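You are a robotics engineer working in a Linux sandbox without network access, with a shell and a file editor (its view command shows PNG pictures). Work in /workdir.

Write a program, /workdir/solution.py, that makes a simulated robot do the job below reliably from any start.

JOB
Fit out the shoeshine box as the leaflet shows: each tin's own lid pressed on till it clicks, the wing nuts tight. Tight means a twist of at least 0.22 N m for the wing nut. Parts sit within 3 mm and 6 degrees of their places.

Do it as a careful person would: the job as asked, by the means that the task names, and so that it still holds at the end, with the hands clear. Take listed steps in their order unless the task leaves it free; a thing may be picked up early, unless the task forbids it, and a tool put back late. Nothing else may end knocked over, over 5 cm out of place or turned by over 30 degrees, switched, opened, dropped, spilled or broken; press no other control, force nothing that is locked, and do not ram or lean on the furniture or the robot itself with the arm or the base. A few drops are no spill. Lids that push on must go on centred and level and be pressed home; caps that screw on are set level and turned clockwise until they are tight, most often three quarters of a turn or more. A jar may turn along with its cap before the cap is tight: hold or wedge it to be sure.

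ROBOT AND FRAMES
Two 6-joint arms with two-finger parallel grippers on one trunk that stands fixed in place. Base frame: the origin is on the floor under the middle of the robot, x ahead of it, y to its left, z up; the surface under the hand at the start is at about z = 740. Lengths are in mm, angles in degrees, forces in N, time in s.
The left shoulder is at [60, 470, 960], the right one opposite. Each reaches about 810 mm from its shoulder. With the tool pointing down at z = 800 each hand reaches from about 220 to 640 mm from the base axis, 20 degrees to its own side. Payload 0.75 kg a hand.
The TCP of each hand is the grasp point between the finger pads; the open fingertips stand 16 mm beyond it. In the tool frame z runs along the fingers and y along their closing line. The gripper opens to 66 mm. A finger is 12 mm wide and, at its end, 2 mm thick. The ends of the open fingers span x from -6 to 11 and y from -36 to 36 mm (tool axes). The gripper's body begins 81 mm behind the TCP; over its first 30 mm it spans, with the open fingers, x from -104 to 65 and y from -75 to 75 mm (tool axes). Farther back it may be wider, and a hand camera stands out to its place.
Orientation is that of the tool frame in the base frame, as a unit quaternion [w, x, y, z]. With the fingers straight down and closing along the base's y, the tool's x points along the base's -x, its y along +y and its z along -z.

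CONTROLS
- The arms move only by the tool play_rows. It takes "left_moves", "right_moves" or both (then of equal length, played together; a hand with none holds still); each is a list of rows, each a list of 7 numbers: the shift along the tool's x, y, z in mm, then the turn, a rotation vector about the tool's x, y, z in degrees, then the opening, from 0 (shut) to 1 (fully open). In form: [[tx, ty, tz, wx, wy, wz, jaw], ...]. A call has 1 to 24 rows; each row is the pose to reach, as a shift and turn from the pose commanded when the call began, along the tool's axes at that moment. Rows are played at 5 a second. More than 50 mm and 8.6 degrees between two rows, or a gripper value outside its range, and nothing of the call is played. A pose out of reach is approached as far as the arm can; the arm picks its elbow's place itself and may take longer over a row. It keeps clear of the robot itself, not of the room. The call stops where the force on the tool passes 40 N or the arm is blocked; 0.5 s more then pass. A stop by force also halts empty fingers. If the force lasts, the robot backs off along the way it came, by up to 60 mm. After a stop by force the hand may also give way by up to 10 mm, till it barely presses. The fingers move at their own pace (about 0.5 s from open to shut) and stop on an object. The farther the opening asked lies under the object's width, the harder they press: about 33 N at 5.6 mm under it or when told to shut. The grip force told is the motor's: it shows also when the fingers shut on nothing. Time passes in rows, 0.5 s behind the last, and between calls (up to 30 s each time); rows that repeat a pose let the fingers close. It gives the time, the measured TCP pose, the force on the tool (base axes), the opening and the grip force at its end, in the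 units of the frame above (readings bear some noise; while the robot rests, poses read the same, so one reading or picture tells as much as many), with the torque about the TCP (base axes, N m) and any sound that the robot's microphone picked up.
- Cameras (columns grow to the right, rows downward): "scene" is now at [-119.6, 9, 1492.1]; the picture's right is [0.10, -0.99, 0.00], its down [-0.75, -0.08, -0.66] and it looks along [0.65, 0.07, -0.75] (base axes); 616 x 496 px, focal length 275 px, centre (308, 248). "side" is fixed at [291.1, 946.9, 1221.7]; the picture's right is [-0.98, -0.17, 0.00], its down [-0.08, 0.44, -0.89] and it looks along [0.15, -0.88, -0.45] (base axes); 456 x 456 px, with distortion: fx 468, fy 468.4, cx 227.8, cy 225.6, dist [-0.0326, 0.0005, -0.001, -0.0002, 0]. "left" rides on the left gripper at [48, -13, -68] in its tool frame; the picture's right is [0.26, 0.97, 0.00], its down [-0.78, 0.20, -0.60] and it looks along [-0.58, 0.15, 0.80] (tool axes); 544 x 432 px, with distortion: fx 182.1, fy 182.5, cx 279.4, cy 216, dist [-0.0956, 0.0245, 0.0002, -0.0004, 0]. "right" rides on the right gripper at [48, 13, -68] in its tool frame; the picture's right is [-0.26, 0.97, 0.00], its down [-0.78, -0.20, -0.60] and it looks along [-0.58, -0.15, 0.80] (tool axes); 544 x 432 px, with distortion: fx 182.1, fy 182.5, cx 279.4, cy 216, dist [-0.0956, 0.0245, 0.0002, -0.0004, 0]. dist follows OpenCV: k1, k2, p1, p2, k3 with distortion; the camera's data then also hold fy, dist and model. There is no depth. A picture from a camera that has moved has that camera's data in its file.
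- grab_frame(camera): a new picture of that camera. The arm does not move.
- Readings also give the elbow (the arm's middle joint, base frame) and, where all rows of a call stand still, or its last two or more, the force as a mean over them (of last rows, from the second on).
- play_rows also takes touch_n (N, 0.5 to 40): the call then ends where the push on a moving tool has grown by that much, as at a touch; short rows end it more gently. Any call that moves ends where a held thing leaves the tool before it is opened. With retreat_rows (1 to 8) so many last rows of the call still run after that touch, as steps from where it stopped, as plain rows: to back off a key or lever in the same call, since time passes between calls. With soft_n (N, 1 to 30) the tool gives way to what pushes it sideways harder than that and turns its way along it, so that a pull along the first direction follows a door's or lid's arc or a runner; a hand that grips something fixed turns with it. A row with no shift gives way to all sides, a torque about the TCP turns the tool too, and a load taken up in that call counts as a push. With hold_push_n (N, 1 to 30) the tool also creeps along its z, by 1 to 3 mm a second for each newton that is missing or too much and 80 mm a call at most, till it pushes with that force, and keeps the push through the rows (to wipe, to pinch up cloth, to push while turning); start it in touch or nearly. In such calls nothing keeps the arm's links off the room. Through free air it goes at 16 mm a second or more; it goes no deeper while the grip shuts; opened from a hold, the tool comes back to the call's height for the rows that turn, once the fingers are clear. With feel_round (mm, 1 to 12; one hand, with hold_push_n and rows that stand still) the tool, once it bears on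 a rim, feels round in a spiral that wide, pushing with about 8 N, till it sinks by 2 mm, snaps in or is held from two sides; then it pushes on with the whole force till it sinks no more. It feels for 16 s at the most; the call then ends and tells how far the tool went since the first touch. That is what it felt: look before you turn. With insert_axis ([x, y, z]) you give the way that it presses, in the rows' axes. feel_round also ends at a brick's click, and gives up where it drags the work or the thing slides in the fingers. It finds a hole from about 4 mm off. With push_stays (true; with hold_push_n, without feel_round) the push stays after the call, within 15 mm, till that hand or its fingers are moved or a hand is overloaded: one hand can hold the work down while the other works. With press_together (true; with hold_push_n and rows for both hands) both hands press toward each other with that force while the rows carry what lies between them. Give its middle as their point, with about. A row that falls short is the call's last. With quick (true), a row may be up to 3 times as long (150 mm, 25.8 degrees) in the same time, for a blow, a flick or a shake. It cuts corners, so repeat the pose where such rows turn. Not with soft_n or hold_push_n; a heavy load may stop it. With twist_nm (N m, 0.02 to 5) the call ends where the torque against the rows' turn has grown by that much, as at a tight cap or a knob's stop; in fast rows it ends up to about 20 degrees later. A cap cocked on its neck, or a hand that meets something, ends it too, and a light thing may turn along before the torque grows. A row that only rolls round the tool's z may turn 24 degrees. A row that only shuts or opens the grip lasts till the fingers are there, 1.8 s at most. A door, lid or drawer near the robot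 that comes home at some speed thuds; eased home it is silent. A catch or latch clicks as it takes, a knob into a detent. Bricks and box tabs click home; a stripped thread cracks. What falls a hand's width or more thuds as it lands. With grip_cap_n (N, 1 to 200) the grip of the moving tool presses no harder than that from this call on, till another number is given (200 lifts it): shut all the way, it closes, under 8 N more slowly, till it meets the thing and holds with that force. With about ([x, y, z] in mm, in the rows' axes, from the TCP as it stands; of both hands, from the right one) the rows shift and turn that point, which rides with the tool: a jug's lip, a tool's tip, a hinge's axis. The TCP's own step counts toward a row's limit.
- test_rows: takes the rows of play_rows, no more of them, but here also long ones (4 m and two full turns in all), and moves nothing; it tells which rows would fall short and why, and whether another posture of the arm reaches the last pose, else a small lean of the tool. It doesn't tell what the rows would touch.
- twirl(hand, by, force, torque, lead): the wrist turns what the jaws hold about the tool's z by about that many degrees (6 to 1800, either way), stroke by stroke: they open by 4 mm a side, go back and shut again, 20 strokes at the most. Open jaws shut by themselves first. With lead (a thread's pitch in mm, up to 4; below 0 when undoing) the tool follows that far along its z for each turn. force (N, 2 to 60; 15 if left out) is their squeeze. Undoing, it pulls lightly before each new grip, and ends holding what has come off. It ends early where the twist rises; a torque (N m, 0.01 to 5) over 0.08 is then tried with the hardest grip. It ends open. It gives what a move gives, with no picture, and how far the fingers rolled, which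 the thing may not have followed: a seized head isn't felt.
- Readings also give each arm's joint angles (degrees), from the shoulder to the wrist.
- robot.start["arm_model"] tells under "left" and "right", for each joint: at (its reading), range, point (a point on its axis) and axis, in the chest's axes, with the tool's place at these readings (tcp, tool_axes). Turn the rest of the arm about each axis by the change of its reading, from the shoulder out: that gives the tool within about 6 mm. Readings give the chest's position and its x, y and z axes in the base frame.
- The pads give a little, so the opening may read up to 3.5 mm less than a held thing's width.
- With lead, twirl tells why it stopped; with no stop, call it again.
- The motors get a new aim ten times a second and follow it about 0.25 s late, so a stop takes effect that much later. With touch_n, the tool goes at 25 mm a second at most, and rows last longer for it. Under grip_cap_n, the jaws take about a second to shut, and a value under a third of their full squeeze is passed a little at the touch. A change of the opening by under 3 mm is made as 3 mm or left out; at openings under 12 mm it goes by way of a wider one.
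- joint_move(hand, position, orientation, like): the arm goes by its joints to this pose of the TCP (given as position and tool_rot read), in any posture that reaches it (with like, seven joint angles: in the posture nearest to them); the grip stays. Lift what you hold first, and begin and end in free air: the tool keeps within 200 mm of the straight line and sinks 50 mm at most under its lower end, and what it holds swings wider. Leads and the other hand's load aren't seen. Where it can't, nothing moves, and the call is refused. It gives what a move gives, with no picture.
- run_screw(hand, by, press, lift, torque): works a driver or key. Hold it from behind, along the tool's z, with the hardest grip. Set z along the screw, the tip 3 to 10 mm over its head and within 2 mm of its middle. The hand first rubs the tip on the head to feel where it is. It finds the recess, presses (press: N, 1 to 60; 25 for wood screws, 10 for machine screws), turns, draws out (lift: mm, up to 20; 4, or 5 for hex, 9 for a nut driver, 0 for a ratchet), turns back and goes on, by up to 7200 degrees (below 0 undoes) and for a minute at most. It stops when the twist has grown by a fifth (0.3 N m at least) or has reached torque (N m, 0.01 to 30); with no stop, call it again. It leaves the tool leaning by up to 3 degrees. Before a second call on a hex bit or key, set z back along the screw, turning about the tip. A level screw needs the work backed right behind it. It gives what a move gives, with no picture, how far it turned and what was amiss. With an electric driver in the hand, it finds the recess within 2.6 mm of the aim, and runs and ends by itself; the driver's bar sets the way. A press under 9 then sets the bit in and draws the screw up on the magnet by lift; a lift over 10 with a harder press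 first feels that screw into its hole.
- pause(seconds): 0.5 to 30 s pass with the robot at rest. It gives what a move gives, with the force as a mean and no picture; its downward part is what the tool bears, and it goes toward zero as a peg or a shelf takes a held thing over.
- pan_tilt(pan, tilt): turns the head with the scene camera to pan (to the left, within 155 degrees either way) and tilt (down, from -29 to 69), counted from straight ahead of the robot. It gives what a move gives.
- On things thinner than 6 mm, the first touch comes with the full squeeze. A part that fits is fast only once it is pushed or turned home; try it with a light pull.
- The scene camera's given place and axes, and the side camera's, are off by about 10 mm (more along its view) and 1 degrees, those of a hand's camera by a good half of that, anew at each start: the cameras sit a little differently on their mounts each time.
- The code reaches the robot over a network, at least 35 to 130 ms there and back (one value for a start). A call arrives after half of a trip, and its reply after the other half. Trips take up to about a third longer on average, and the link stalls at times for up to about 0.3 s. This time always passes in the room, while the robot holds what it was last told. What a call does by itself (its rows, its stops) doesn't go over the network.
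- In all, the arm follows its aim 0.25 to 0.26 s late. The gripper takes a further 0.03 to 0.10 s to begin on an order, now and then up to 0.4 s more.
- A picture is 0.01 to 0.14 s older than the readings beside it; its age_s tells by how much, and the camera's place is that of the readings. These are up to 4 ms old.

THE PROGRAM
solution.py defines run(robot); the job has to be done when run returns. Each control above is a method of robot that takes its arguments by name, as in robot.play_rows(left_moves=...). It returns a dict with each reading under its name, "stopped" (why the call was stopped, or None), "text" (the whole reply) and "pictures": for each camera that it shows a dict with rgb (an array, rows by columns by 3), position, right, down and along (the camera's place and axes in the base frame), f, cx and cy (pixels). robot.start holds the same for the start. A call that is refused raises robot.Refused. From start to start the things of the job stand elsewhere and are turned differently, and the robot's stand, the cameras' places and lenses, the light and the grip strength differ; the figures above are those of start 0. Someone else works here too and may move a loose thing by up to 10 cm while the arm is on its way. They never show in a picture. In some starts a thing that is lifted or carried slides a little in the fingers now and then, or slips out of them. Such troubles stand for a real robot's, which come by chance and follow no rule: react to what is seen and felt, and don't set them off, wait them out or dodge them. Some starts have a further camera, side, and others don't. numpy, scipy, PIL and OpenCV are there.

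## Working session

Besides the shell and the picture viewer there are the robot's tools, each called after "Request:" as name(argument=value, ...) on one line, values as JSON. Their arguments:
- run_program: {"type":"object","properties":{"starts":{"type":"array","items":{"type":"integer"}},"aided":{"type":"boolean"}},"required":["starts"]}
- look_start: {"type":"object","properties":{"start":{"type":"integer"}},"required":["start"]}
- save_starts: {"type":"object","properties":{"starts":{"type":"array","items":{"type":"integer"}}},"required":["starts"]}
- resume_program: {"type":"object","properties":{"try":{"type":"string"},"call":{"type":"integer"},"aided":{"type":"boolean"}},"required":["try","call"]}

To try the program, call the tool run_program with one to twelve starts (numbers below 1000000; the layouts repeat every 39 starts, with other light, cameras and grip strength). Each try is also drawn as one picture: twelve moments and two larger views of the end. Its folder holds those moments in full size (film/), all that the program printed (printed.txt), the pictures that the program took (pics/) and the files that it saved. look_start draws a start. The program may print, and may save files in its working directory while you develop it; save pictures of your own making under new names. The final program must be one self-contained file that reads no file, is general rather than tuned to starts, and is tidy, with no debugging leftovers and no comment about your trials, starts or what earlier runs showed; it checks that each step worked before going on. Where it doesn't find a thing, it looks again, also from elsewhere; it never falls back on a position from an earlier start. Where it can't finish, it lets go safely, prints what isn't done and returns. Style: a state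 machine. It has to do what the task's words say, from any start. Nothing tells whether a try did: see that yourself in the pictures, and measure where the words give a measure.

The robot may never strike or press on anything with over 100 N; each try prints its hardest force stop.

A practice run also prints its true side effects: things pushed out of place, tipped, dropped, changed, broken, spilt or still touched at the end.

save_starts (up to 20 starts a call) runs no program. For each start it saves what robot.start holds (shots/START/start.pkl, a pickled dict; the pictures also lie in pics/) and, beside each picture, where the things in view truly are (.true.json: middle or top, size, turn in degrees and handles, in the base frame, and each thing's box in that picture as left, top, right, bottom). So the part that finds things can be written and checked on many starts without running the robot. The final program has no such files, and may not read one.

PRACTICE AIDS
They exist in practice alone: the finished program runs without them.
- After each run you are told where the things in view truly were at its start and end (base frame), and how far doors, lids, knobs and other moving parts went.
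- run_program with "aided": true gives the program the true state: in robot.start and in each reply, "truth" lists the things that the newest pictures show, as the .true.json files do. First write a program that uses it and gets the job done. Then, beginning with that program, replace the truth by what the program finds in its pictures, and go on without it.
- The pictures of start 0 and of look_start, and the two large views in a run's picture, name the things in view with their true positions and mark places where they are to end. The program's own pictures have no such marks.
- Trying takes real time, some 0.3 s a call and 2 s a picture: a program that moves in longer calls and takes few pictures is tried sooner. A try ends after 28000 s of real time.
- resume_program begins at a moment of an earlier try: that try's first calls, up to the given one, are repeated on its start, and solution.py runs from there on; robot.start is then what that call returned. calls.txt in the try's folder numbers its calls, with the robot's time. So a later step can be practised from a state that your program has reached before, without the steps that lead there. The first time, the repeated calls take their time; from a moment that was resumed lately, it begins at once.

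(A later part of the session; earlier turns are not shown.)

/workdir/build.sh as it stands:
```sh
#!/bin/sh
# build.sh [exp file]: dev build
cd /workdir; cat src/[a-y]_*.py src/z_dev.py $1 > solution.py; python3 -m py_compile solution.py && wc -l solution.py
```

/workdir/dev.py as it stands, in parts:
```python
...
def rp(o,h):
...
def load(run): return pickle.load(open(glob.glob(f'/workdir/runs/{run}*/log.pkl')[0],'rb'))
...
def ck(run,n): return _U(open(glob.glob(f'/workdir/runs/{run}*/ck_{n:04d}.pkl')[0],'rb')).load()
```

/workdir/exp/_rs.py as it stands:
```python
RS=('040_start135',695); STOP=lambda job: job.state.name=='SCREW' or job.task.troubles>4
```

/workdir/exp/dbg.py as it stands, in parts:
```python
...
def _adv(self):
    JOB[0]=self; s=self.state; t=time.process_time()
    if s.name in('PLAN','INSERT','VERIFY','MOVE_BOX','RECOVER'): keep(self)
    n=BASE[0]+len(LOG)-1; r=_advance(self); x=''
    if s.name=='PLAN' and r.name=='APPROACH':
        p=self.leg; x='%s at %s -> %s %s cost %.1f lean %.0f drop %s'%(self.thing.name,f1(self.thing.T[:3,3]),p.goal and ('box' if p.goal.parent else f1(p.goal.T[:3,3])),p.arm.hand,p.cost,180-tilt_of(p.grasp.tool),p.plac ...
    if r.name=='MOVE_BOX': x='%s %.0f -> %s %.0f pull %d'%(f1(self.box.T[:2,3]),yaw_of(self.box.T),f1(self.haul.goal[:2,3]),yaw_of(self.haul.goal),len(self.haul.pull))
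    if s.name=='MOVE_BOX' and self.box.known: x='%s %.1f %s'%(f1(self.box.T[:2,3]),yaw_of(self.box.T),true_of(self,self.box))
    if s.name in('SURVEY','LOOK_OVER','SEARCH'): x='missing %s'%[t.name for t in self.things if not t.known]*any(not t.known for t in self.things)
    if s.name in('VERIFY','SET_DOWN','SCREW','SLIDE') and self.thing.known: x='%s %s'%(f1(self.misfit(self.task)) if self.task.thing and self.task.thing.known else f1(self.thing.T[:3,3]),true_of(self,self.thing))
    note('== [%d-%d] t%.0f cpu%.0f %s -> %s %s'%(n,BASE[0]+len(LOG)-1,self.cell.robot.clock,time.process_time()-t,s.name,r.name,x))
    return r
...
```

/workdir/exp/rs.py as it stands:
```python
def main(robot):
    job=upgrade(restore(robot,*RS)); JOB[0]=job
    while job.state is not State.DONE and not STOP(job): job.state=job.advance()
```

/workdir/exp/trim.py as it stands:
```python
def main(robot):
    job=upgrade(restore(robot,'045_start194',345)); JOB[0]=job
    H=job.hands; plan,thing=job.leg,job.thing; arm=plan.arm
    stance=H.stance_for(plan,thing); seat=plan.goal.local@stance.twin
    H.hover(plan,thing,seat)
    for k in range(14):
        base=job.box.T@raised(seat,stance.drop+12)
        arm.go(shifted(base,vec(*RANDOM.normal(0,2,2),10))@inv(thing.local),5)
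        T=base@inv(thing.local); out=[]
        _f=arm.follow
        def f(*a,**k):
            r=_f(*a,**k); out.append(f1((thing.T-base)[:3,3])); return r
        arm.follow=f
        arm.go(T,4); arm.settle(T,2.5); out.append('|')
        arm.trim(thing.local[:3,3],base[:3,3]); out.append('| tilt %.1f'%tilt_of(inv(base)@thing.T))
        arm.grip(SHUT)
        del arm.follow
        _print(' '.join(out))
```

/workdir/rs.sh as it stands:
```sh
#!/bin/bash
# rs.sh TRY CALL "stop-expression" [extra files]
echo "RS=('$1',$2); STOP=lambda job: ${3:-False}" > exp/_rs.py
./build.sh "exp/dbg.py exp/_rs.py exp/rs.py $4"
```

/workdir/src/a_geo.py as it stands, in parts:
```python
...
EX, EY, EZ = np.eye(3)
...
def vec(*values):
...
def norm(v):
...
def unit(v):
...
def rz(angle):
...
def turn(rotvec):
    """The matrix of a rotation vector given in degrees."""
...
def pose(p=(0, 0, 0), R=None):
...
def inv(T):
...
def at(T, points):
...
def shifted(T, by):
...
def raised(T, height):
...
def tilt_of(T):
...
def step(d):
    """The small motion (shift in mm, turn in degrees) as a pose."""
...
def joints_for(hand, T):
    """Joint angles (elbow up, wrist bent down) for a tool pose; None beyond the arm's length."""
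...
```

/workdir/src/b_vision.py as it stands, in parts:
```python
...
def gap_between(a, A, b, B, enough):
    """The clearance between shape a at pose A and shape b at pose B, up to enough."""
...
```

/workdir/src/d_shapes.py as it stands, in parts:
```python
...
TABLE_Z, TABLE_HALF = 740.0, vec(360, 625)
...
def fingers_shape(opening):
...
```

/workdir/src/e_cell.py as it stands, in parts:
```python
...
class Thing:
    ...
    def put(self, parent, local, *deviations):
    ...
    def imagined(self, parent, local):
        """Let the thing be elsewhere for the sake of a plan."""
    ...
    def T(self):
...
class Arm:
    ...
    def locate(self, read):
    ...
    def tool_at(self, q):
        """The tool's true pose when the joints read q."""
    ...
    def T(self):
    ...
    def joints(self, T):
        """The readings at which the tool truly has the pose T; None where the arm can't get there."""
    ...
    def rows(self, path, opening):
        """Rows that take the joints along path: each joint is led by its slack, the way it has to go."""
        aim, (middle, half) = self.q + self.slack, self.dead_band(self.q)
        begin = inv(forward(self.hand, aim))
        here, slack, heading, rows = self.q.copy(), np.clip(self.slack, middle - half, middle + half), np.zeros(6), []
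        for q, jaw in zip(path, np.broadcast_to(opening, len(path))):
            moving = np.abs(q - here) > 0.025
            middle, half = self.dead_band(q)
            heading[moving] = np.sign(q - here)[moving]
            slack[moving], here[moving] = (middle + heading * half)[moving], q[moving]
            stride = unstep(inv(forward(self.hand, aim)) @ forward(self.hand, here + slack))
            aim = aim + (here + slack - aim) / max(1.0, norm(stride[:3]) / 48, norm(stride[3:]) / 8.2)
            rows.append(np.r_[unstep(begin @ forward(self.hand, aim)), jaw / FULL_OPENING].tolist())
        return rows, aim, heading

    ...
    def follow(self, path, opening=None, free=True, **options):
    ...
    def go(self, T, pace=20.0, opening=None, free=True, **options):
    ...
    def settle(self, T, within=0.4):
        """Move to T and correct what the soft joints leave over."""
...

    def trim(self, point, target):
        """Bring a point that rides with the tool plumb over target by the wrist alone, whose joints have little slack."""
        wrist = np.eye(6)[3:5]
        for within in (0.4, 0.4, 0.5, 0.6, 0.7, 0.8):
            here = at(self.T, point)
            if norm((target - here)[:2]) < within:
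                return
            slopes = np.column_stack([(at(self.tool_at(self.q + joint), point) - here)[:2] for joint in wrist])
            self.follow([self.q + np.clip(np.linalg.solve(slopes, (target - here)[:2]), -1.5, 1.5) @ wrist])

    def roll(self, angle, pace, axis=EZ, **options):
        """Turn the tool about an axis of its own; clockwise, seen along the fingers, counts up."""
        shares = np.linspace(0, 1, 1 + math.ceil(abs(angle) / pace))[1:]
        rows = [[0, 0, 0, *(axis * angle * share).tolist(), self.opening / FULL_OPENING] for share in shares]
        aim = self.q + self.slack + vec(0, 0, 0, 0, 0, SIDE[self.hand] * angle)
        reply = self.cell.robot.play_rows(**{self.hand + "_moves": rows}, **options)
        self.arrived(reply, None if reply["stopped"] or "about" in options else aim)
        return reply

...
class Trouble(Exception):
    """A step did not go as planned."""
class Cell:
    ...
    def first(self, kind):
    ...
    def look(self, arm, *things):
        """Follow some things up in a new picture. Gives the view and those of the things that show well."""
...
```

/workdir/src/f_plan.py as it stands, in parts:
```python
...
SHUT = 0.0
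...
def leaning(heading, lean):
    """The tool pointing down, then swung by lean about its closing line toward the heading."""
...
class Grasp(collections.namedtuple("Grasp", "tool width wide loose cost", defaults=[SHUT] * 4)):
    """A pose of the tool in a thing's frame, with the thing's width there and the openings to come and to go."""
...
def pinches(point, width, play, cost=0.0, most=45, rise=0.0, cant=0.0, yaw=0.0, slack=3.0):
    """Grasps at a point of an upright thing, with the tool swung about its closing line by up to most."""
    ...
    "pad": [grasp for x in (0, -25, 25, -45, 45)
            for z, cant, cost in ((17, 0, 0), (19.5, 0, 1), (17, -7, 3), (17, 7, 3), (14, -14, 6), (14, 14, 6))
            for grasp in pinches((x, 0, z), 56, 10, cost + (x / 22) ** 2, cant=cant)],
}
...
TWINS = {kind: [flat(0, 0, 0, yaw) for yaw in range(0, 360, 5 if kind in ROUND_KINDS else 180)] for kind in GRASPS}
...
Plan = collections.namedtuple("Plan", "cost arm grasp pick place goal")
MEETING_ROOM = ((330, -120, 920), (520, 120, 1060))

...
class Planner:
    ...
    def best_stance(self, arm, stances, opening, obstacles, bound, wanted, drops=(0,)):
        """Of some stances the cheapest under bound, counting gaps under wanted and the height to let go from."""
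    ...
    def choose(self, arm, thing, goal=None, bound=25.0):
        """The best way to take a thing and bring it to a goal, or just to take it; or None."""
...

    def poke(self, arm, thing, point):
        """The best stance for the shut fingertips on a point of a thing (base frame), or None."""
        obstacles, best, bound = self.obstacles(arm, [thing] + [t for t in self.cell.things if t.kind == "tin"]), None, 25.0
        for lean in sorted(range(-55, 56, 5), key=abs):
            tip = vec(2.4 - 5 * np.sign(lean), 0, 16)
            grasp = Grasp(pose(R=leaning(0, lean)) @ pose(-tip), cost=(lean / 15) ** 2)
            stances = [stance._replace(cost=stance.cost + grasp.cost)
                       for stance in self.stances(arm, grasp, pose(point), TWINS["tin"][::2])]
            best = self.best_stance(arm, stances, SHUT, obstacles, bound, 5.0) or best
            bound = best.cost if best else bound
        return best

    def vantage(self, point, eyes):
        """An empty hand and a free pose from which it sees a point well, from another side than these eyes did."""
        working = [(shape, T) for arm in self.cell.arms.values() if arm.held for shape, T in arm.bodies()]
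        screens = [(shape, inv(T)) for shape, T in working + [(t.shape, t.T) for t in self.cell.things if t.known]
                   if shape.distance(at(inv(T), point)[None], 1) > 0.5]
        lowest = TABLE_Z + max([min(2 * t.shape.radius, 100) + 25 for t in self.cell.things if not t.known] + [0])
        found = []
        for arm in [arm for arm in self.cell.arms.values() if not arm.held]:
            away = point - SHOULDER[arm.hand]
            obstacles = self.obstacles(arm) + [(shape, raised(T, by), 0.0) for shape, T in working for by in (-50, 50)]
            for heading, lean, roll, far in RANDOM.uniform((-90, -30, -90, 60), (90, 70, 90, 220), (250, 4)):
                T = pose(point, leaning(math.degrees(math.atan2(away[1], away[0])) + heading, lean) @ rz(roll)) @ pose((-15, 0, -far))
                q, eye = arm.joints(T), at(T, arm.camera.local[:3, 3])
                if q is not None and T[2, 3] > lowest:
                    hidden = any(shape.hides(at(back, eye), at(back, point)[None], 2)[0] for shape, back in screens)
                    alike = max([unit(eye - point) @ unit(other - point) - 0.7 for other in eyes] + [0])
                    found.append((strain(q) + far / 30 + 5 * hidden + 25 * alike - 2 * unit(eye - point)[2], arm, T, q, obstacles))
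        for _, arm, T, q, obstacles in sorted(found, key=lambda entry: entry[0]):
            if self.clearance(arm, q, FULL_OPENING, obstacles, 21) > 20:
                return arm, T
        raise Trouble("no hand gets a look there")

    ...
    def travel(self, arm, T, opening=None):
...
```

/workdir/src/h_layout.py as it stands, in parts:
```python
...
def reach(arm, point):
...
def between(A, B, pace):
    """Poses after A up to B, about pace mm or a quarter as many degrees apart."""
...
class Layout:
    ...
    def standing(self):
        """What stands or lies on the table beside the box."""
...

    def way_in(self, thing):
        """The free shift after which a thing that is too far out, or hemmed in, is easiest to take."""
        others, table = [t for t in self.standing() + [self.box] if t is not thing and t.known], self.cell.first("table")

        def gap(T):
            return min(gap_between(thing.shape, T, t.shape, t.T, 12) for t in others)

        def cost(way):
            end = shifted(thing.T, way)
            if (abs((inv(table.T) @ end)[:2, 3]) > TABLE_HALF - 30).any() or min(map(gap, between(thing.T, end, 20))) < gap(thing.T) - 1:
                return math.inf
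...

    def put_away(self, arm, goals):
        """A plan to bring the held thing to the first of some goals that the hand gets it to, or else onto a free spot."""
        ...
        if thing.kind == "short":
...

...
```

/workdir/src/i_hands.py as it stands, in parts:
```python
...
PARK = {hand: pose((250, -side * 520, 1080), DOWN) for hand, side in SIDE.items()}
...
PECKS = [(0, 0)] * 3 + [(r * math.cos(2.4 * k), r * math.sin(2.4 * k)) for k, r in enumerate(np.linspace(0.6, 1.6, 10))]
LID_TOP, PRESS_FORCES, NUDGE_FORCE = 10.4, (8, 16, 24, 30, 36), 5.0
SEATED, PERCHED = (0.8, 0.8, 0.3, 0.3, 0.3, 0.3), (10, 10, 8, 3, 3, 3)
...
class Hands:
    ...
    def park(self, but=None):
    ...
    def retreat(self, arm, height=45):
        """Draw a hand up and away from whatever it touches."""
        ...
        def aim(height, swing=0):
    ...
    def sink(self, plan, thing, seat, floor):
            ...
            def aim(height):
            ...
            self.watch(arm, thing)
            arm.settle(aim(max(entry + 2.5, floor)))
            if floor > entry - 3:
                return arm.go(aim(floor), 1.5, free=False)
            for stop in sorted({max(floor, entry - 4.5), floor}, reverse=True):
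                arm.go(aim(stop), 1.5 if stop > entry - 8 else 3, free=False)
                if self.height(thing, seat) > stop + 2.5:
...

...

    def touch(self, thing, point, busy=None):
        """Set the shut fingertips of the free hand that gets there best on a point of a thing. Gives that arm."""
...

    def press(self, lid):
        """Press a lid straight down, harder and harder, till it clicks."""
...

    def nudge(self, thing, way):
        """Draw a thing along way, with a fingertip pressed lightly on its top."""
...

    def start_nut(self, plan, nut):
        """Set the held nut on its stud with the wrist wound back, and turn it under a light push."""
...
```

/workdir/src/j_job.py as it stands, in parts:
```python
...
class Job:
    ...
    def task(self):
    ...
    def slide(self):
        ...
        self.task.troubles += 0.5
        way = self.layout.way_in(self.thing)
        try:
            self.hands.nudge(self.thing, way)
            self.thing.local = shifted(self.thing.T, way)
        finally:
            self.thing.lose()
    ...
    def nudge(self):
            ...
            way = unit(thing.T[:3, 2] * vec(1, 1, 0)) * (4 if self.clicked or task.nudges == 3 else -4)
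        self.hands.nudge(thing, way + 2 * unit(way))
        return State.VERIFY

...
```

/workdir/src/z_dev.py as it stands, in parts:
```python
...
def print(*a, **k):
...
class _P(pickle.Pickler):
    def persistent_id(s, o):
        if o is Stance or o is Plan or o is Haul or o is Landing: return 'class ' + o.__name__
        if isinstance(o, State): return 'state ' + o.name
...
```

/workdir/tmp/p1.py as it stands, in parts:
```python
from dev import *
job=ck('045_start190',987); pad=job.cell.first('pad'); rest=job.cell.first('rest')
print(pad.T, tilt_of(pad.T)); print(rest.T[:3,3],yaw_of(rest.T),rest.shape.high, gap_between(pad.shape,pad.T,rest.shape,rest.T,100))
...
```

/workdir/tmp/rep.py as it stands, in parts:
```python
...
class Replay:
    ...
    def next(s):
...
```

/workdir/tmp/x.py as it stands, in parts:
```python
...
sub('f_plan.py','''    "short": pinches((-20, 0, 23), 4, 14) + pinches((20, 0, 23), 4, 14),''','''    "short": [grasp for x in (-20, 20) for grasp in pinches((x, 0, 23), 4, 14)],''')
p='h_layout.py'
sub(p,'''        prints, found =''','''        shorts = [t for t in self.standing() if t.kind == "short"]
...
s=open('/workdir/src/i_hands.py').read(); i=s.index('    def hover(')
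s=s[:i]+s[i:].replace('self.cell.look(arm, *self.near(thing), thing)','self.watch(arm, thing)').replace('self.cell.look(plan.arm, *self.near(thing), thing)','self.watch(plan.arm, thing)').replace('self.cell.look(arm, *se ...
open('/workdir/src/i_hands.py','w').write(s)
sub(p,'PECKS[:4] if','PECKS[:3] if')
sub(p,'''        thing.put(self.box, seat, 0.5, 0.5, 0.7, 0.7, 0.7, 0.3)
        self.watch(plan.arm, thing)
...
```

```bash
cd /workdir && cat > tmp/p2.py <<'E'
from dev import *
L=load('047'); h='left'; prev=None
for i,(n,k,o) in enumerate(L):
    if h+'_position' not in o: continue
    q=joints_for(h,rp(o,h))
    if prev is not None and n=='play_rows' and h+'_moves' in k and i>40:
        r=vec(*k[h+'_moves'][-1][:6]); T=rp(prev,h); qa=joints_for(h,T@step(r)); q0=joints_for(h,T)
        print(i,len(k[h+'_moves']),'cmd',(T[:3,:3]@r[:3]).round(1),'|%.2f|'%norm(r[3:]),'dq cmd',(qa-q0),'got',(q-q0),'dp',(rp(o,h)-T)[:3,3].round(1))
    prev=o
E
./py tmp/p2.py
```

```text
41 3 cmd [ 3.7 -3.9 34.1] |2.00| dq cmd [-0.29 -2.64 -1.12  1.13  1.89 -0.63] got [-0.12 -0.8  -0.6   0.53  1.69 -0.34] dp [ 0.4  1.  10.5]
42 2 cmd [ -4.    6.7 -34.3] |2.15| dq cmd [-0.01  2.67  0.95 -0.19 -1.4   0.68] got [-0.03  0.97 -0.08  0.12 -0.63  0.45] dp [-0.4  0.1 -9.8]
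43 1 cmd [ 2.6 -4.9 23.7] |2.09| dq cmd [ 0.02 -2.07 -0.03  0.   -0.02 -0.3 ] got [-0.08 -0.25 -0.03  0.19  0.15 -0.33] dp [0.5 0.  2.7]
44 1 cmd [ 0.1 -0.2 -0.3] |0.02| dq cmd [-0.    0.08 -0.11 -0.    0.01  0.  ] got [ 0.03 -0.37  0.36 -0.17 -0.65  0.14] dp [ 0.6 -1.4  2.8]
45 1 cmd [-0.5  0.7 -0.4] |0.30| dq cmd [0.   0.   0.   0.09 0.27 0.04] got [-0.02 -0.05  0.37 -0.07 -0.28  0.22] dp [-0.1  0.7 -1.4]
46 1 cmd [ 0.6 -1.   0.4] |0.39| dq cmd [-0.    0.    0.01 -0.1  -0.38  0.18] got [ 0.   -0.03 -0.01  0.01  0.03 -0.01] dp [0.  0.  0.3]
47 2 cmd [-1.6 -2.1 14.2] |0.40| dq cmd [ 0.22 -1.05 -0.7   0.27  1.55 -0.65] got [-0.02 -0.9  -0.82  0.12  1.93 -0.6 ] dp [ 0.7  0.6 13. ]
48 4 cmd [ -4.2   7.  -37.8] |2.38| dq cmd [ 0.04  2.96  1.05 -0.44 -1.55  0.65] got [ 0.08  0.9   0.73 -0.12 -1.62  0.37] dp [ -1.4  -0.4 -12.8]
49 1 cmd [ 0.8 -1.2  2.5] |0.47| dq cmd [-0.   -0.18 -0.   -0.1  -0.28 -0.  ] got [ 0.03  0.1   0.13 -0.21 -0.01  0.17] dp [-0.2  0.8 -1.8]
50 1 cmd [ 0.3 -0.9  0.3] |0.28| dq cmd [ 0.   -0.    0.   -0.   -0.28  0.  ] got [ 0.01 -0.01  0.09 -0.08 -0.59 -0.12] dp [ 0.6 -1.4  0.3]
51 1 cmd [0. 0. 0.] |0.00| dq cmd [0. 0. 0. 0. 0. 0.] got [ 0.    0.01  0.   -0.   -0.01  0.  ] dp [ 0.   0.  -0.1]
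52 3 cmd [ 1.4 -5.4 32.9] |1.55| dq cmd [ 0.09 -2.24 -1.68  0.61  2.35 -0.58] got [ 0.1  -0.39 -1.42  0.27  2.22 -0.35] dp [-0.4 -0.7 10.6]
53 3 cmd [ -0.9   9.9 -36.1] |2.31| dq cmd [-0.4   2.56  1.5  -0.21 -1.73  0.59] got [-0.2   0.22  1.38  0.1  -1.99  0.14] dp [ 0.5  1.  -8.9]
54 1 cmd [ 0.3 -0.7  2.4] |0.27| dq cmd [ 0.   -0.21 -0.    0.   -0.06 -0.12] got [-0.03  0.24 -0.28  0.07  0.37  0.02] dp [ 0.   0.7 -1.5]
55 3 cmd [ 0.1 -5.3 13.8] |0.39| dq cmd [ 0.24  0.02 -2.71  0.39  2.35 -0.77] got [ 0.03 -0.05 -1.92 -0.02  1.9  -0.17] dp [ 2.  -2.  10.5]
56 3 cmd [ -2.4   4.3 -16.5] |0.58| dq cmd [ 0.03  0.4   2.34 -0.56 -2.08  0.84] got [-0.02  0.18  1.82  0.   -1.99  0.55] dp [ -1.9   1.6 -11.2]
57 1 cmd [0.  0.  0.1] |0.08| dq cmd [-0.02 -0.01  0.    0.07 -0.    0.  ] got [-0.01  0.    0.06 -0.01 -0.06  0.01] dp [ 0.   0.1 -0.3]
58 3 cmd [ 2.8 -7.4 36.8] |2.28| dq cmd [ 0.09 -2.47 -1.74  0.42  1.85 -0.77] got [ 0.14 -0.16 -2.25  0.38  2.43 -0.91] dp [ 0.2 -3.1 12.9]
59 3 cmd [ -1.6  10.6 -36.3] |2.32| dq cmd [-0.29  2.24  2.2  -0.61 -2.06  0.78] got [-0.    0.17  1.61 -0.31 -1.72  0.52] dp [-1.   1.8 -9.8]
60 1 cmd [-0.1  1.4  0.6] |0.54| dq cmd [ 0.02 -0.01 -0.2  -0.16  0.69 -0.1 ] got [ 0.06  0.01  0.68 -0.3   0.19  0.03] dp [-1.6  3.3 -4.4]
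61 1 cmd [ 2.1 -3.6  1.8] |1.31| dq cmd [ 0.02 -0.    0.   -0.35 -1.26 -0.  ] got [-0.06  0.04 -0.1  -0.08 -0.81 -0.32] dp [ 1.9 -2.3  1.2]
62 1 cmd [-0.6  0.2 -0.3] |0.23| dq cmd [ 0.    0.   -0.    0.2   0.13 -0.22] got [-0.05 -0.01  0.03  0.02 -0.46 -0.02] dp [ 0.9 -1.   0.5]
63 3 cmd [ 1.8 -5.  33.7] |1.89| dq cmd [-0.01 -2.53 -1.22  0.75  1.96 -0.3 ] got [-0.02 -0.87 -0.59  0.41  1.6  -0.08] dp [-0.1  0.2 11.4]
64 3 cmd [ -3.8   7.8 -36.4] |2.34| dq cmd [-0.01  2.7   1.29 -0.51 -1.57  0.74] got [ 0.02  0.73  0.63 -0.39 -1.45  0.86] dp [  0.    0.1 -10.3]
65 1 cmd [-0.6  0.1  0.4] |0.23| dq cmd [-0.   -0.07  0.    0.2   0.15  0.01] got [ 0.01  0.12  0.16 -0.05  0.16  0.07] dp [-0.7  1.4 -2.5]
66 1 cmd [ 0.9 -1.9  0.8] |0.64| dq cmd [ 0.    0.   -0.   -0.07 -0.64  0.06] got [-0.01  0.06 -0.02 -0.01 -0.47  0.04] dp [ 0.6 -1.3  0. ]
67 1 cmd [-0.5  1.  -0.5] |0.36| dq cmd [0.   0.   0.   0.03 0.35 0.03] got [-0.02  0.01 -0.01  0.24  0.38 -0.28] dp [-0.8  1.  -0.7]
68 1 cmd [ 0.9 -1.   0.6] |0.44| dq cmd [ 0.    0.    0.   -0.18 -0.39 -0.03] got [ 0.02  0.12 -0.14 -0.24 -0.11  0.14] dp [ 0.7 -0.4 -0.2]
69 1 cmd [-0.1  0.3 -0.1] |0.08| dq cmd [-0.   -0.    0.    0.    0.08 -0.  ] got [ 0.02 -0.    0.21 -0.05 -0.46  0.21] dp [ 0.  -0.6 -0.7]
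70 3 cmd [ 6.4 -0.7 34.8] |1.70| dq cmd [-0.53 -3.05 -0.38  0.65  1.56 -1.15] got [-0.47 -1.4   0.2   0.62  1.11 -1.25] dp [ 3.1  3.1 12.9]
71 3 cmd [ -7.6  -0.8 -31.1] |1.62| dq cmd [ 0.71  3.18 -0.57 -0.53 -0.84  0.98] got [ 0.49  0.94 -0.46 -0.49 -0.13  0.92] dp [-3.5 -2.6 -7.2]
72 1 cmd [-0.1  0.2  0.9] |0.02| dq cmd [ 0.   -0.16  0.14  0.    0.   -0.  ] got [ 0.    0.31 -0.47  0.03  0.15 -0.05] dp [ 0.4 -0.7 -0.8]
73 2 cmd [ 6.4 -3.8 30.5] |1.57| dq cmd [-0.38 -1.68 -2.27  0.69  2.24 -1.07] got [-0.1  -0.16 -2.3   0.52  2.1  -0.86] dp [ 2.6 -2.9 13.6]
74 4 cmd [ -8.5   8.2 -38.3] |2.53| dq cmd [ 0.34  2.03  2.93 -0.64 -2.31  1.01] got [-0.01  0.16  2.94 -0.48 -2.67  0.87] dp [ -2.5   4.3 -16.9]
75 1 cmd [-0.1 -1.7  0.3] |0.59| dq cmd [-0.03  0.   -0.    0.38 -0.45 -0.  ] got [ 0.02  0.19 -0.    0.11  0.05 -0.01] dp [-0.8  0.3 -2.2]
76 1 cmd [ 0.4 -0.5  0.3] |0.22| dq cmd [ 0.   -0.    0.   -0.08 -0.21 -0.  ] got [ 0.03  0.44 -0.6   0.04  0.35  0.09] dp [ 0.  -0.5 -1.6]
77 1 cmd [0.9 0.  1.4] |0.27| dq cmd [ 0.    0.   -0.25 -0.26  0.23 -0.01] got [-0.01  0.01 -0.02  0.02 -0.03 -0.16] dp [ 0.1 -0.1  0. ]
78 1 cmd [ 0.1 -0.3  0.2] |0.09| dq cmd [-0.    0.   -0.01  0.02 -0.07  0.  ] got [ 0.01 -0.02 -0.17 -0.07 -0.05 -0.2 ] dp [ 0.5 -0.9  1.4]
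79 1 cmd [ 0.1 -0.   0.5] |0.11| dq cmd [ 0.    0.   -0.1  -0.    0.12 -0.13] got [ 0.01  0.03 -0.05  0.    0.03 -0.  ] dp [ 0.  -0.1  0. ]
80 3 cmd [ 5.8 -4.1 34.1] |1.84| dq cmd [-0.3  -2.26 -1.77  0.58  2.12 -0.8 ] got [-0.19 -0.75 -0.63  0.64  1.34 -0.78] dp [ 1.1  0.2 10.5]
81 2 cmd [ -8.1   5.9 -33.9] |2.16| dq cmd [ 0.43  2.17  1.9  -0.66 -1.77  0.99] got [ 0.25  0.1   0.83 -0.62 -1.3   0.88] dp [-1.4 -1.3 -4.4]
82 1 cmd [-0.1  1.7  0.1] |0.57| dq cmd [-0.    0.   -0.13 -0.17  0.66 -0.03] got [-0.02  0.06  0.12 -0.15  0.43 -0.07] dp [-0.3  2.2 -1.8]
83 1 cmd [ 0.6 -1.8  0.7] |0.57| dq cmd [ 0.    0.    0.    0.04 -0.56 -0.06] got [ 0.    0.3  -0.27 -0.12 -0.09  0.07] dp [ 0.6 -0.5 -1.5]
84 1 cmd [ 0.1 -0.   0.5] |0.03| dq cmd [ 0.    0.   -0.11 -0.    0.12 -0.  ] got [ 0.01  0.03 -0.02 -0.01 -0.01  0.02] dp [-0.1 -0.1 -0.2]
```

```bash
cd /workdir && cat > tmp/e1.py <<'E'
from tmp.ed import *
cut('e_cell','    def trim(','    def roll(self, angle','''    def poise(self, T, point):
        """Hold a point of the tool plumb over its place at the pose T. The wrist, which has little slack, does the last bit."""
        wrist = np.eye(6)[3:5]
        for within in np.linspace(0.4, 1.2, 16):
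            here = at(self.T, point)
            off = at(T, point) - here
            if norm(off[:2]) > 3 or not -3.5 < off[2] < 2.5:
                self.go(T, 4)
            elif norm(off[:2]) > within:
                slopes = np.column_stack([(at(self.tool_at(self.q + joint), point) - here)[:2] for joint in wrist])
                self.follow([self.q + np.clip(np.linalg.solve(slopes, off[:2]), -1.5, 1.5) @ wrist])
            else:
                return

''')
sub('e_cell','''        here, slack, heading, rows = self.q.copy(), np.clip(self.slack, middle - half, middle + half), np.zeros(6), []
''','''        here, slack, heading, rows = self.q.copy(), self.slack.copy(), np.zeros(6), []
        if (abs(slack - middle) > half + 2.5 * self.JITTER).any():
            slack = np.clip(slack, middle - half, middle + half)
''')
cut('f_plan','    def poke(','    def vantage(','''    def poke(self, arm, point, obstacles, bound=25.0):
        """The best stance for the shut fingertips at a point (base frame), or None."""
        best = None
        for lean in sorted(range(-55, 56, 5), key=abs):
            tip = vec(2.4 - 5 * np.sign(lean), 0, 16)
            grasp = Grasp(pose(R=leaning(0, lean)) @ pose(-tip), cost=(lean / 15) ** 2)
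            stances = [stance._replace(cost=stance.cost + grasp.cost)
                       for stance in self.stances(arm, grasp, pose(point), TWINS["tin"][::2] if grasp.cost < bound else ())]
            best = self.best_stance(arm, stances, SHUT, obstacles, bound, 4.0) or best
            bound = best.cost if best else bound
        return best

    def shove(self, thing, way):
        """How the shut fingertips best push a thing along way, or None. A round one may be pushed aslant."""
        points, best, bound = at(thing.T, thing.shape.points), None, 30.0
        moved = [thing] + [t for t in self.cell.things if t.kind == "tin" and thing.kind == "lid"]
        swings = (0, -20, 20, -40, 40, -60, 60) if thing.parent else (0,)
        for swing, room, arm in itertools.product(swings, (7, 11, 17), self.cell.arms.values()):
            back, heading, cost = rz(swing) @ unit(-way), rz(swing / 2) @ unit(way), (swing / 20) ** 2 + room / 10
            along = np.where(abs((points - thing.middle) @ np.cross(back, EZ)) < 10, (points - thing.middle) @ back, 0)
            start = np.r_[(thing.middle + back * (along.max() + room))[:2], max(TABLE_Z + 0.5, points[along > along.max() - 6, 2].max() - 7)]
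            obstacles = self.obstacles(arm) + [(shape, shifted(T, -heading * (room + norm(way)) * share), more)
                                               for shape, T, more in self.obstacles(arm, moved) for share in (0.5, 1)]
            if stance := self.poke(arm, start, obstacles, bound - cost):
                strokes = (heading * length for length in np.arange(norm(way), norm(way) + 25))
                stroke = next((stroke for stroke in strokes if gap_between(
                    fingers_shape(0), shifted(stance.tool, stroke), thing.shape, shifted(thing.T, way), 1) < 0.5), None)
                if stroke is not None and arm.joints(shifted(stance.tool, stroke)) is not None:
                    best, bound = Shove(arm, stance.tool, stroke + 3 * heading), cost + stance.cost
        return best

''')
sub('f_plan','''MEETING_ROOM =''','''Shove = collections.namedtuple("Shove", "arm tool stroke")
MEETING_ROOM =''')
sub('f_plan','''(14, -14, 6), (14, 14, 6))''','''(14, -14, 6), (14, 14, 6))''')
cut('h_layout','    def way_in(','    def put_away(','''    def ways_in(self, thing):
        """Free shifts for a thing that is too far out, or hemmed in; first those after which it is easiest to take."""
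        others, table = [t for t in self.standing() + [self.box] if t is not thing and t.known], self.cell.first("table")

        def gap(T):
            return min(gap_between(thing.shape, T, t.shape, t.T, 12) for t in others)

        found = []
        for way in [rz(heading) @ EX * length for heading in range(0, 360, 30) for length in (15, 40, 75)]:
            end = shifted(thing.T, way)
            if (abs((inv(table.T) @ end)[:2, 3]) < TABLE_HALF - 30).all() and min(map(gap, between(thing.T, end, 20))) > gap(thing.T) - 1:
                arm = min(self.arms, key=lambda arm: reach(arm, end[:3, 3]))
                with thing.imagined(None, end):
                    plan = self.planner.choose(arm, thing)
                found.append(((plan.cost if plan else 30) + reach(arm, end[:3, 3]) / 40 + norm(way) / 60 - gap(end) / 4, way))
        return [way for _, way in sorted(found, key=lambda entry: entry[0])]

''')
cut('i_hands','    def touch(','    def press(','''    def alight(self, arm, tool, ground):
        """Bring the shut fingertips down to a pose on or beside a thing, looking at that thing on the way."""
        tool = inv(ground.T) @ tool
        self.planner.travel(arm, raised(ground.T @ tool, 40), SHUT)
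        self.cell.look(arm, ground)
        arm.go(raised(ground.T @ tool, 10), 7)
        arm.settle(raised(ground.T @ tool, 8), 1.2)
        arm.go(ground.T @ tool, 2, free=False)

    def touch(self, thing, point, busy=None):
        """Set the shut fingertips of the free hand that gets there best on a point of a thing. Gives that arm."""
        touched = [thing] + [t for t in self.cell.things if t.kind == "tin"]
        stances = [(stance, arm) for arm in self.cell.arms.values()
                   if arm is not busy and (stance := self.planner.poke(arm, point, self.planner.obstacles(arm, touched)))]
        if not stances:
            raise Trouble(f"no fingertip gets at the {thing.name}")
        stance, arm = min(stances, key=lambda pair: pair[0].cost)
        if not busy:
            self.park(but=arm)
        self.alight(arm, stance.tool, thing.parent or thing)
        return arm

''')
cut('i_hands','    def nudge(','    def start_nut(','''    def push(self, thing, ways):
        """Push a thing from the side along the first of some ways for which there is room. Gives that way."""
        self.park()
        way, shove = next(((way, shove) for way in ways if (shove := self.planner.shove(thing, way))), (None, None))
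        if not shove:
            raise Trouble(f"no fingertip gets beside the {thing.name}")
        arm, ground = shove.arm, thing.parent or thing
        end = inv(ground.T) @ shifted(shove.tool, shove.stroke)
        self.alight(arm, shove.tool, ground)
        arm.go(ground.T @ end, max(1.5, norm(way) / 16), free=False)
        arm.go(shifted(ground.T @ end, -5 * unit(shove.stroke)), 3, free=False)
        self.retreat(arm)
        return way

''')
sub('i_hands','LID_TOP, PRESS_FORCES, NUDGE_FORCE = 10.4, (8, 16, 24, 30, 36), 5.0','LID_TOP, PRESS_FORCES = 10.4, (8, 16, 24, 30, 36)')
sub('i_hands','''            arm.settle(aim(max(entry + 2.5, floor)))
            if floor > entry - 3:
                return arm.go(aim(floor), 1.5, free=False)
''','''            if floor > entry - 3:
                return arm.poise(aim(floor), thing.local[:3, 3])
            arm.settle(aim(entry + 2.5))
''')
sub('j_job','''        way = self.layout.way_in(self.thing)
        try:
            self.hands.nudge(self.thing, way)
            self.thing.local = shifted(self.thing.T, way)
''','''        try:
            way = self.hands.push(self.thing, self.layout.ways_in(self.thing)[:8])
            self.thing.local = shifted(self.thing.T, way)
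''')
sub('j_job','''        self.hands.nudge(thing, way + 2 * unit(way))
''','''        self.hands.push(thing, [way])
''')
E
./py tmp/e1.py; sed -i 's/o is Stance or o is Plan/o is Shove or o is Stance or o is Plan/' src/z_dev.py; cat > tmp/p3.py <<'E'
from dev import *
job=ck('045_start194',361); tin=job.task.thing; box=job.box
for a in job.cell.arms.values(): a.locate(PARK[a.hand]); a.width=66
seat=job.task.goal.local
for ang in range(0,360,45):
    d=rz(ang)@EX
    tin.put(box,pose(seat[:3,3]+6*d+3.5*EZ,turn(np.cross(d,EZ)*8.5)),*SEATED)
    t=time.time(); way=(job.task.goal.T-tin.T)[:3,3]*vec(1,1,0); s=job.planner.shove(tin,way)
    if s: L=inv(box.T)@s.tool; print(ang,s.arm.hand,'tip',at(L,(2.4,0,16)).round(0),'lean %.0f'%(180-tilt_of(L)),'stroke',(box.T[:3,:3].T@s.stroke).round(1),'%.0fs'%(time.time()-t))
    else: print(ang,None,time.time()-t)
job=ck('045_start190',987); pad=job.cell.first('pad')
t=time.time(); W=job.layout.ways_in(pad); print(time.time()-t)
for w in W[:4]:
    t=time.time(); s=job.planner.shove(pad,w); print(w,s and (s.arm.hand,at(s.tool,(2.4,0,16)),180-tilt_of(s.tool),s.stroke),time.time()-t)
E
./py tmp/p3.py
```

```text
0 right tip [122. -64.  26.] lean 5 stroke [-8.5  3.1 -0. ] 7s
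45 right tip [137. -48.  23.] lean 25 stroke [-8.7 -2.3  0. ] 12s
90 right tip [ 70. -12.  25.] lean 10 stroke [ 3.1 -8.5  0. ] 9s
135 right tip [ 65. -15.  26.] lean 10 stroke [ 8.5 -8.5  0. ] 4s
180 right tip [ 63. -62.  26.] lean 0 stroke [10.3  3.8 -0. ] 10s
225 right tip [ 61. -60.  26.] lean 5 stroke [ 8.2  5.7 -0. ] 6s
270 right tip [ 65. -61.  25.] lean 0 stroke [ 4.5  7.8 -0. ] 12s
315 right tip [135. -62.  25.] lean 20 stroke [-11.5   8.   -0. ] 6s
0.34353137016296387
[12.99  7.5   0.  ] None 0.8071441650390625
[15.  0.  0.] None 0.8132195472717285
[12.99 -7.5   0.  ] None 0.7881255149841309
[ 20.   -34.64   0.  ] ('right', array([ 590.04, -300.97,  765.88]), 5.0, array([ 28. , -48.5,   0. ])) 0.04944777488708496
```

```bash
cd /workdir && cat > tmp/e1.py <<'E'
from tmp.ed import *
sub('f_plan','''            for z, cant, cost in ((17, 0, 0), (19.5, 0, 1), (17, -7, 3), (17, 7, 3), (14, -14, 6), (14, 14, 6))
            for grasp in pinches((x, 0, z), 56, 10, cost + (x / 22) ** 2, cant=cant)],''','''            for z, cant in ((17, 0), (19.5, 0), (17, -7), (17, 7), (14, -14), (14, 14), (14, -22), (14, 22), (14, -30), (14, 30))
            for grasp in pinches((x, 0, z), 56, 10, (z > 17) + 0.42 * abs(cant) + (x / 22) ** 2, cant=cant)],''')
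E
./py tmp/e1.py; ./rs.sh 045_start194 361 "job.tasks[6].done"
```

```text
3373 solution.py
```

Request:
resume_program(try="045_start194", call=361, aided=true)

```text
start 194: the program ran to its end; ended at 1647 s after 264 calls; force stops 0; side effects: none; picture: runs/048_start194/film.png
truly, at the start (base frame, mm): shoeshine box middle [524.0, 9.0, 815.0], turned 12.0 degrees; long divider middle [458.0, -275.0, 764.0], turned 0.0 degrees; short divider middle [459.0, -317.0, 764.0], turned 0.0 degrees; short divider middle [459.0, -359.0, 764.0], turned 0.0 degrees; small black polish tin middle [491.0, 180.0, 751.0], turned 26.0 degrees; small brown polish tin middle [443.0, 350.0, 751.0], turned -50.0 degrees; small neutral polish tin middle [298.0, 486.0, 751.0], turned -62.0 degrees; blue-capped bottle middle [390.0, 213.0, 784.0], turned 178.0 degrees; red-capped bottle middle [634.0, 261.0, 784.0], turned 8.0 degrees; round dauber middle [718.0, -406.0, 782.0], turned 172.0 degrees; round dauber middle [603.0, -562.0, 782.0], turned 15.0 degrees; footrest bar middle [297.0, -73.0, 748.0], turned -94.0 degrees; rubber-topped foot pad middle [453.0, -184.0, 753.0], turned -171.0 degrees; black tin lid middle [302.0, 376.0, 745.0], turned -115.0 degrees; brown tin lid middle [266.0, 163.0, 745.0], turned -28.0 degrees; neutral tin lid middle [307.0, 285.0, 745.0], turned -94.0 degrees
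truly, at the end (base frame, mm): shoeshine box middle [449.0, 31.0, 815.0], turned -81.0 degrees; long divider middle [449.0, 30.0, 770.0], turned 99.0 degrees; short divider middle [442.0, 77.0, 770.0], turned -171.0 degrees; short divider middle [456.0, -16.0, 770.0], turned -171.0 degrees; small brown polish tin middle [410.0, 24.0, 756.0], turned -105.0 degrees; small neutral polish tin middle [425.0, -69.0, 756.0], turned 2.0 degrees; blue-capped bottle middle [410.0, 253.0, 784.0], turned 178.0 degrees; red-capped bottle middle [634.0, 261.0, 784.0], turned 8.0 degrees; round dauber middle [718.0, -406.0, 782.0], turned 172.0 degrees; round dauber middle [603.0, -562.0, 782.0], turned 15.0 degrees; footrest bar middle [297.0, -73.0, 748.0], turned -94.0 degrees; rubber-topped foot pad middle [453.0, -184.0, 753.0], turned -171.0 degrees; black tin lid middle [394.0, 119.0, 771.0], turned 42.0 degrees; brown tin lid middle [266.0, 163.0, 745.0], turned -28.0 degrees; neutral tin lid middle [307.0, 285.0, 745.0], turned -94.0 degrees; wing nut middle [300.0, -359.0, 750.0], turned 8.0 degrees
[478] CHECK: the black lid does not sit right
[481] PLAN: there is no way to bring the black lid
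[497] TRACE: the black lid is not to be seen
[527] SEARCH: a part is missing
[546] TRACE: the black lid is not to be seen
[576] SEARCH: a part is missing
[594] TRACE: the black lid is not to be seen
[624] SEARCH: a part is missing
[625] not done: black lid, brown lid, neutral lid, blue bottle, dauber, dauber, red bottle, bar, nut, nut, pad
[625] calls 265 real 1165 cpu 620
```

```bash
cd /workdir && grep "==\|>>>\|locate\|!!\|verify" runs/048*/trace.txt | cut -c1-170; ./rs.sh 045_start190 987
```

```text
[369]   verify tin 0.67 1.08 0.56 0.98 0.77 0.97 d (1.1 -7.4 3.4 -8.4 -0.6 0.0)
== [361-369] t619 cpu4 VERIFY -> CHECK (7.5 3.4 8.5) true in box (95.1 -45.4 4.0) tilt 9
== [369-369] t619 cpu0 CHECK -> NUDGE 
== [369-382] t655 cpu13 NUDGE -> VERIFY 
[383]   verify tin 1.04 1.04 d (-0.9 1.1 -0.2 -0.1 0.1 -0.0)
== [382-383] t655 cpu0 VERIFY -> CHECK (1.4 -0.2 0.1) true in box (93.4 -37.1 5.0) tilt 0
== [383-383] t655 cpu0 CHECK -> LOOK_OVER 
== [383-386] t661 cpu0 LOOK_OVER -> PLAN 
== [386-386] t661 cpu2 PLAN -> APPROACH black lid at (300.3 377.6 740.0) -> box left cost 1.4 lean 20 drop 8
== [386-389] t670 cpu0 APPROACH -> PICK 
== [389-395] t676 cpu0 PICK -> INSERT 
== [395-407] t695 cpu1 INSERT -> VERIFY 
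[413]   verify lid 0.69 1.08 0.72 1.02 0.72 1.00 d (0.2 -0.7 4.4 16.2 -1.1 -0.0)
== [407-413] t708 cpu4 VERIFY -> CHECK (1.3 4.4 16.2) true in box (-92.6 -41.0 14.0) tilt 16
== [413-413] t708 cpu0 CHECK -> NUDGE 
== [413-423] t745 cpu14 NUDGE -> VERIFY 
[429]   verify lid 0.68 1.00 0.70 1.03 0.69 1.00 d (-0.5 -0.5 5.2 15.4 -0.0 0.0)
== [423-429] t759 cpu3 VERIFY -> CHECK (0.7 5.2 15.4) true in box (-94.7 -41.7 14.0) tilt 16
== [429-429] t759 cpu0 CHECK -> NUDGE 
== [429-440] t796 cpu13 NUDGE -> VERIFY 
[446]   verify lid 0.61 0.95 0.57 0.71 0.62 0.92 d (-1.2 -0.9 4.0 15.1 -1.2 -0.4)
== [440-446] t811 cpu4 VERIFY -> CHECK (0.8 4.0 15.2) true in box (-94.7 -41.7 13.0) tilt 15
== [446-446] t811 cpu0 CHECK -> NUDGE 
== [446-457] t841 cpu7 NUDGE -> VERIFY 
[462]   verify lid 0.59 1.02 0.55 0.97 0.54 0.94 d (-4.6 -2.3 4.3 14.6 -2.1 -0.0)
== [457-462] t852 cpu3 VERIFY -> CHECK (4.2 4.3 14.8) true in box (-98.0 -43.2 13.0) tilt 15
== [462-462] t852 cpu0 CHECK -> NUDGE 
== [462-472] t888 cpu14 NUDGE -> VERIFY 
[478]   verify lid 0.70 1.14 0.68 1.10 0.69 1.07 d (-2.8 0.4 5.1 15.4 6.8 -0.0)
== [472-478] t901 cpu3 VERIFY -> CHECK (1.8 5.1 16.8) true in box (-95.5 -40.6 16.0) tilt 17
>>> CHECK: the black lid does not sit right
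== [478-478] t901 cpu0 CHECK -> RECOVER 
== [478-478] t901 cpu0 RECOVER -> LOOK_OVER 
== [478-481] t910 cpu0 LOOK_OVER -> PLAN 
>>> PLAN: there is no way to bring the black lid
== [481-481] t910 cpu69 PLAN -> RECOVER 
== [481-481] t910 cpu0 RECOVER -> LOOK_OVER 
== [481-482] t910 cpu0 LOOK_OVER -> PLAN missing ['black lid']
== [482-482] t910 cpu0 PLAN -> TRACE 
[485]   locate black lid 2 merit 0.61 (592.7 -596.8 745.1) tilt 0 yaw 0 (3, 3, 0.02, 0.02, 0.02, 0.02) cpu 1 true [([394.0, 119.0, 771.0], 17)]
[487]   locate black lid 3 merit 1.21 (463.1 186.8 767.0) tilt 88 yaw -81 (5, 5, 5, 10, 10, 10) cpu 9 true [([394.0, 119.0, 771.0], 17)]
[489]   locate black lid 4 merit 0.95 (400.6 121.4 760.2) tilt 175 yaw 34 (5, 5, 5, 10, 10, 10) cpu 18 true [([394.0, 119.0, 771.0], 17)]
[493]   locate black lid 5 merit 0.85 (396.0 122.9 764.4) tilt 167 yaw 64 (5, 5, 5, 10, 10, 10) cpu 25 true [([394.0, 119.0, 771.0], 17)]
[495]   locate black lid 6 merit 0.84 (396.3 123.0 765.0) tilt 167 yaw 61 (5, 5, 5, 10, 10, 10) cpu 28 true [([394.0, 119.0, 771.0], 17)]
[497]   locate black lid 7 merit 0.78 (409.6 25.0 752.5) tilt 179 yaw -49 (5, 5, 5, 10, 10, 10) cpu 32 true [([394.0, 119.0, 771.0], 17)]
>>> TRACE: the black lid is not to be seen
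== [482-497] t1054 cpu116 TRACE -> RECOVER 
== [497-497] t1054 cpu0 RECOVER -> LOOK_OVER 
== [497-500] t1092 cpu1 LOOK_OVER -> PLAN missing ['black lid']
== [500-500] t1092 cpu0 PLAN -> SEARCH 
[527]   locate black lid 13 merit 0.50 (427.5 196.9 745.1) tilt 180 yaw 0 (3, 3, 0.7, 2, 2, 5) cpu 20 true [([394.0, 119.0, 771.0], 17)]
>>> SEARCH: a part is missing
== [500-527] t1132 cpu26 SEARCH -> RECOVER missing ['black lid']
== [527-527] t1132 cpu0 RECOVER -> LOOK_OVER 
== [527-528] t1132 cpu0 LOOK_OVER -> PLAN missing ['black lid']
== [528-528] t1132 cpu0 PLAN -> TRACE 
[531]   locate black lid 2 merit 0.66 (218.8 -640.6 745.1) tilt 0 yaw 0 (3, 3, 0.02, 0.02, 0.02, 0.02) cpu 1 true [([394.0, 119.0, 771.0], 17)]
[533]   locate black lid 3 merit 0.77 (414.1 173.1 743.0) tilt 180 yaw 0 (5, 5, 5, 10, 10, 10) cpu 15 true [([394.0, 119.0, 771.0], 17)]
[536]   locate black lid 4 merit 0.76 (412.0 27.2 755.5) tilt 174 yaw -30 (5, 5, 5, 10, 10, 10) cpu 24 true [([394.0, 119.0, 771.0], 17)]
[539]   locate black lid 5 merit 0.74 (411.2 169.6 738.7) tilt 0 yaw 0 (5, 5, 5, 10, 10, 10) cpu 28 true [([394.0, 119.0, 771.0], 17)]
[542]   locate black lid 6 merit 0.88 (411.8 26.9 750.2) tilt 176 yaw 40 (5, 5, 5, 10, 10, 10) cpu 33 true [([394.0, 119.0, 771.0], 17)]
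[546]   locate black lid 7 merit 0.77 (412.0 26.5 755.2) tilt 173 yaw -50 (5, 5, 5, 10, 10, 10) cpu 36 true [([394.0, 119.0, 771.0], 17)]
>>> TRACE: the black lid is not to be seen
== [528-546] t1300 cpu139 TRACE -> RECOVER 
== [546-546] t1300 cpu0 RECOVER -> LOOK_OVER 
== [546-549] t1338 cpu1 LOOK_OVER -> PLAN missing ['black lid']
== [549-549] t1338 cpu0 PLAN -> SEARCH 
[576]   locate black lid 13 merit 0.44 (601.9 -612.9 745.1) tilt 180 yaw 0 (3, 3, 0.7, 2, 2, 5) cpu 21 true [([394.0, 119.0, 771.0], 17)]
>>> SEARCH: a part is missing
== [549-576] t1382 cpu27 SEARCH -> RECOVER missing ['black lid']
== [576-576] t1382 cpu0 RECOVER -> LOOK_OVER 
== [576-577] t1382 cpu0 LOOK_OVER -> PLAN missing ['black lid']
== [577-577] t1382 cpu0 PLAN -> TRACE 
[580]   locate black lid 2 merit 0.59 (224.0 -642.2 745.1) tilt 180 yaw 0 (3, 3, 0.7, 2, 2, 5) cpu 2 true [([394.0, 119.0, 771.0], 17)]
[583]   locate black lid 3 merit 0.66 (773.7 -637.2 788.9) tilt 30 yaw -46 (5, 5, 5, 10, 10, 10) cpu 11 true [([394.0, 119.0, 771.0], 17)]
[586]   locate black lid 4 merit 0.66 (221.5 -642.6 745.1) tilt 180 yaw 0 (3, 3, 0.7, 2, 2, 5) cpu 22 true [([394.0, 119.0, 771.0], 17)]
[589]   locate black lid 5 merit 0.77 (217.9 -637.1 745.1) tilt 180 yaw 0 (3, 3, 0.7, 2, 2, 5) cpu 25 true [([394.0, 119.0, 771.0], 17)]
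[592]   locate black lid 6 merit 0.68 (733.5 -467.9 806.5) tilt 16 yaw 4 (5, 5, 5, 10, 10, 10) cpu 31 true [([394.0, 119.0, 771.0], 17)]
[594]   locate black lid 7 merit 0.68 (731.8 -470.1 807.1) tilt 16 yaw 4 (5, 5, 5, 10, 10, 10) cpu 29 true [([394.0, 119.0, 771.0], 17)]
>>> TRACE: the black lid is not to be seen
== [577-594] t1541 cpu123 TRACE -> RECOVER 
== [594-594] t1541 cpu0 RECOVER -> LOOK_OVER 
== [594-597] t1577 cpu1 LOOK_OVER -> PLAN missing ['black lid']
== [597-597] t1577 cpu0 PLAN -> SEARCH 
[624]   locate black lid 13 merit 0.52 (421.2 207.5 745.1) tilt 180 yaw 0 (3, 3, 0.7, 2, 2, 5) cpu 23 true [([394.0, 119.0, 771.0], 17)]
>>> SEARCH: a part is missing
== [597-624] t1618 cpu30 SEARCH -> RECOVER missing ['black lid']
== [624-624] t1618 cpu0 RECOVER -> LOOK_OVER 
== [624-625] t1618 cpu0 LOOK_OVER -> PLAN missing ['black lid']
== [625-625] t1618 cpu0 PLAN -> FINISH 
>>> not done: black lid, brown lid, neutral lid, blue bottle, dauber, dauber, red bottle, bar, nut, nut, pad
== [625-625] t1618 cpu0 FINISH -> DONE 
>>> calls 265 real 1165 cpu 620
3373 solution.py
```

Request:
resume_program(try="045_start190", call=987, aided=true)

```text
start 190: the program ran to its end; ended at 1923 s after 170 calls; force stops 0; side effects: none; picture: runs/049_start190/film.png
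truly, at the start (base frame, mm): shoeshine box middle [505.0, 3.0, 815.0], turned -123.0 degrees; long divider middle [491.0, -216.0, 764.0], turned -2.0 degrees; short divider middle [489.0, -258.0, 764.0], turned -2.0 degrees; short divider middle [487.0, -300.0, 764.0], turned -2.0 degrees; small black polish tin middle [359.0, 392.0, 751.0], turned 0.0 degrees; small brown polish tin middle [612.0, 367.0, 751.0], turned -47.0 degrees; small neutral polish tin middle [508.0, 268.0, 751.0], turned -90.0 degrees; blue-capped bottle middle [412.0, 314.0, 784.0], turned -37.0 degrees; red-capped bottle middle [509.0, 391.0, 784.0], turned 74.0 degrees; round dauber middle [303.0, -509.0, 782.0], turned 62.0 degrees; round dauber middle [276.0, -205.0, 782.0], turned -84.0 degrees; footrest bar middle [293.0, 38.0, 748.0], turned -87.0 degrees; rubber-topped foot pad middle [639.0, -374.0, 752.0], turned 98.0 degrees; black tin lid middle [291.0, 497.0, 745.0], turned -108.0 degrees; brown tin lid middle [387.0, 233.0, 745.0], turned -2.0 degrees; neutral tin lid middle [409.0, 504.0, 745.0], turned -178.0 degrees
truly, at the end (base frame, mm): shoeshine box middle [453.0, 20.0, 815.0], turned -83.0 degrees; long divider middle [453.0, 20.0, 770.0], turned 97.0 degrees; short divider middle [448.0, 66.0, 770.0], turned 7.0 degrees; short divider middle [459.0, -27.0, 770.0], turned -173.0 degrees; small black polish tin middle [403.0, 110.0, 756.0], turned -148.0 degrees; small brown polish tin middle [414.0, 16.0, 756.0], turned -75.0 degrees; small neutral polish tin middle [426.0, -81.0, 756.0], turned 29.0 degrees; blue-capped bottle middle [482.0, 119.0, 789.0], turned -119.0 degrees; red-capped bottle middle [504.0, -70.0, 789.0], turned -6.0 degrees; round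 dauber middle [494.0, 3.0, 787.0], turned 55.0 degrees; round dauber middle [489.0, 46.0, 787.0], turned -143.0 degrees; footrest bar middle [453.0, 20.0, 870.0], turned -83.0 degrees; rubber-topped foot pad middle [453.0, 20.0, 878.0], turned 97.0 degrees; black tin lid middle [403.0, 110.0, 764.0], turned 26.0 degrees; brown tin lid middle [414.0, 16.0, 764.0], turned 80.0 degrees; neutral tin lid middle [426.0, -81.0, 764.0], turned 85.0 degrees
[1108] INSERT: the foot pad does not go in
[1157] the box is fitted out
[1157] calls 171 real 494 cpu 70
```

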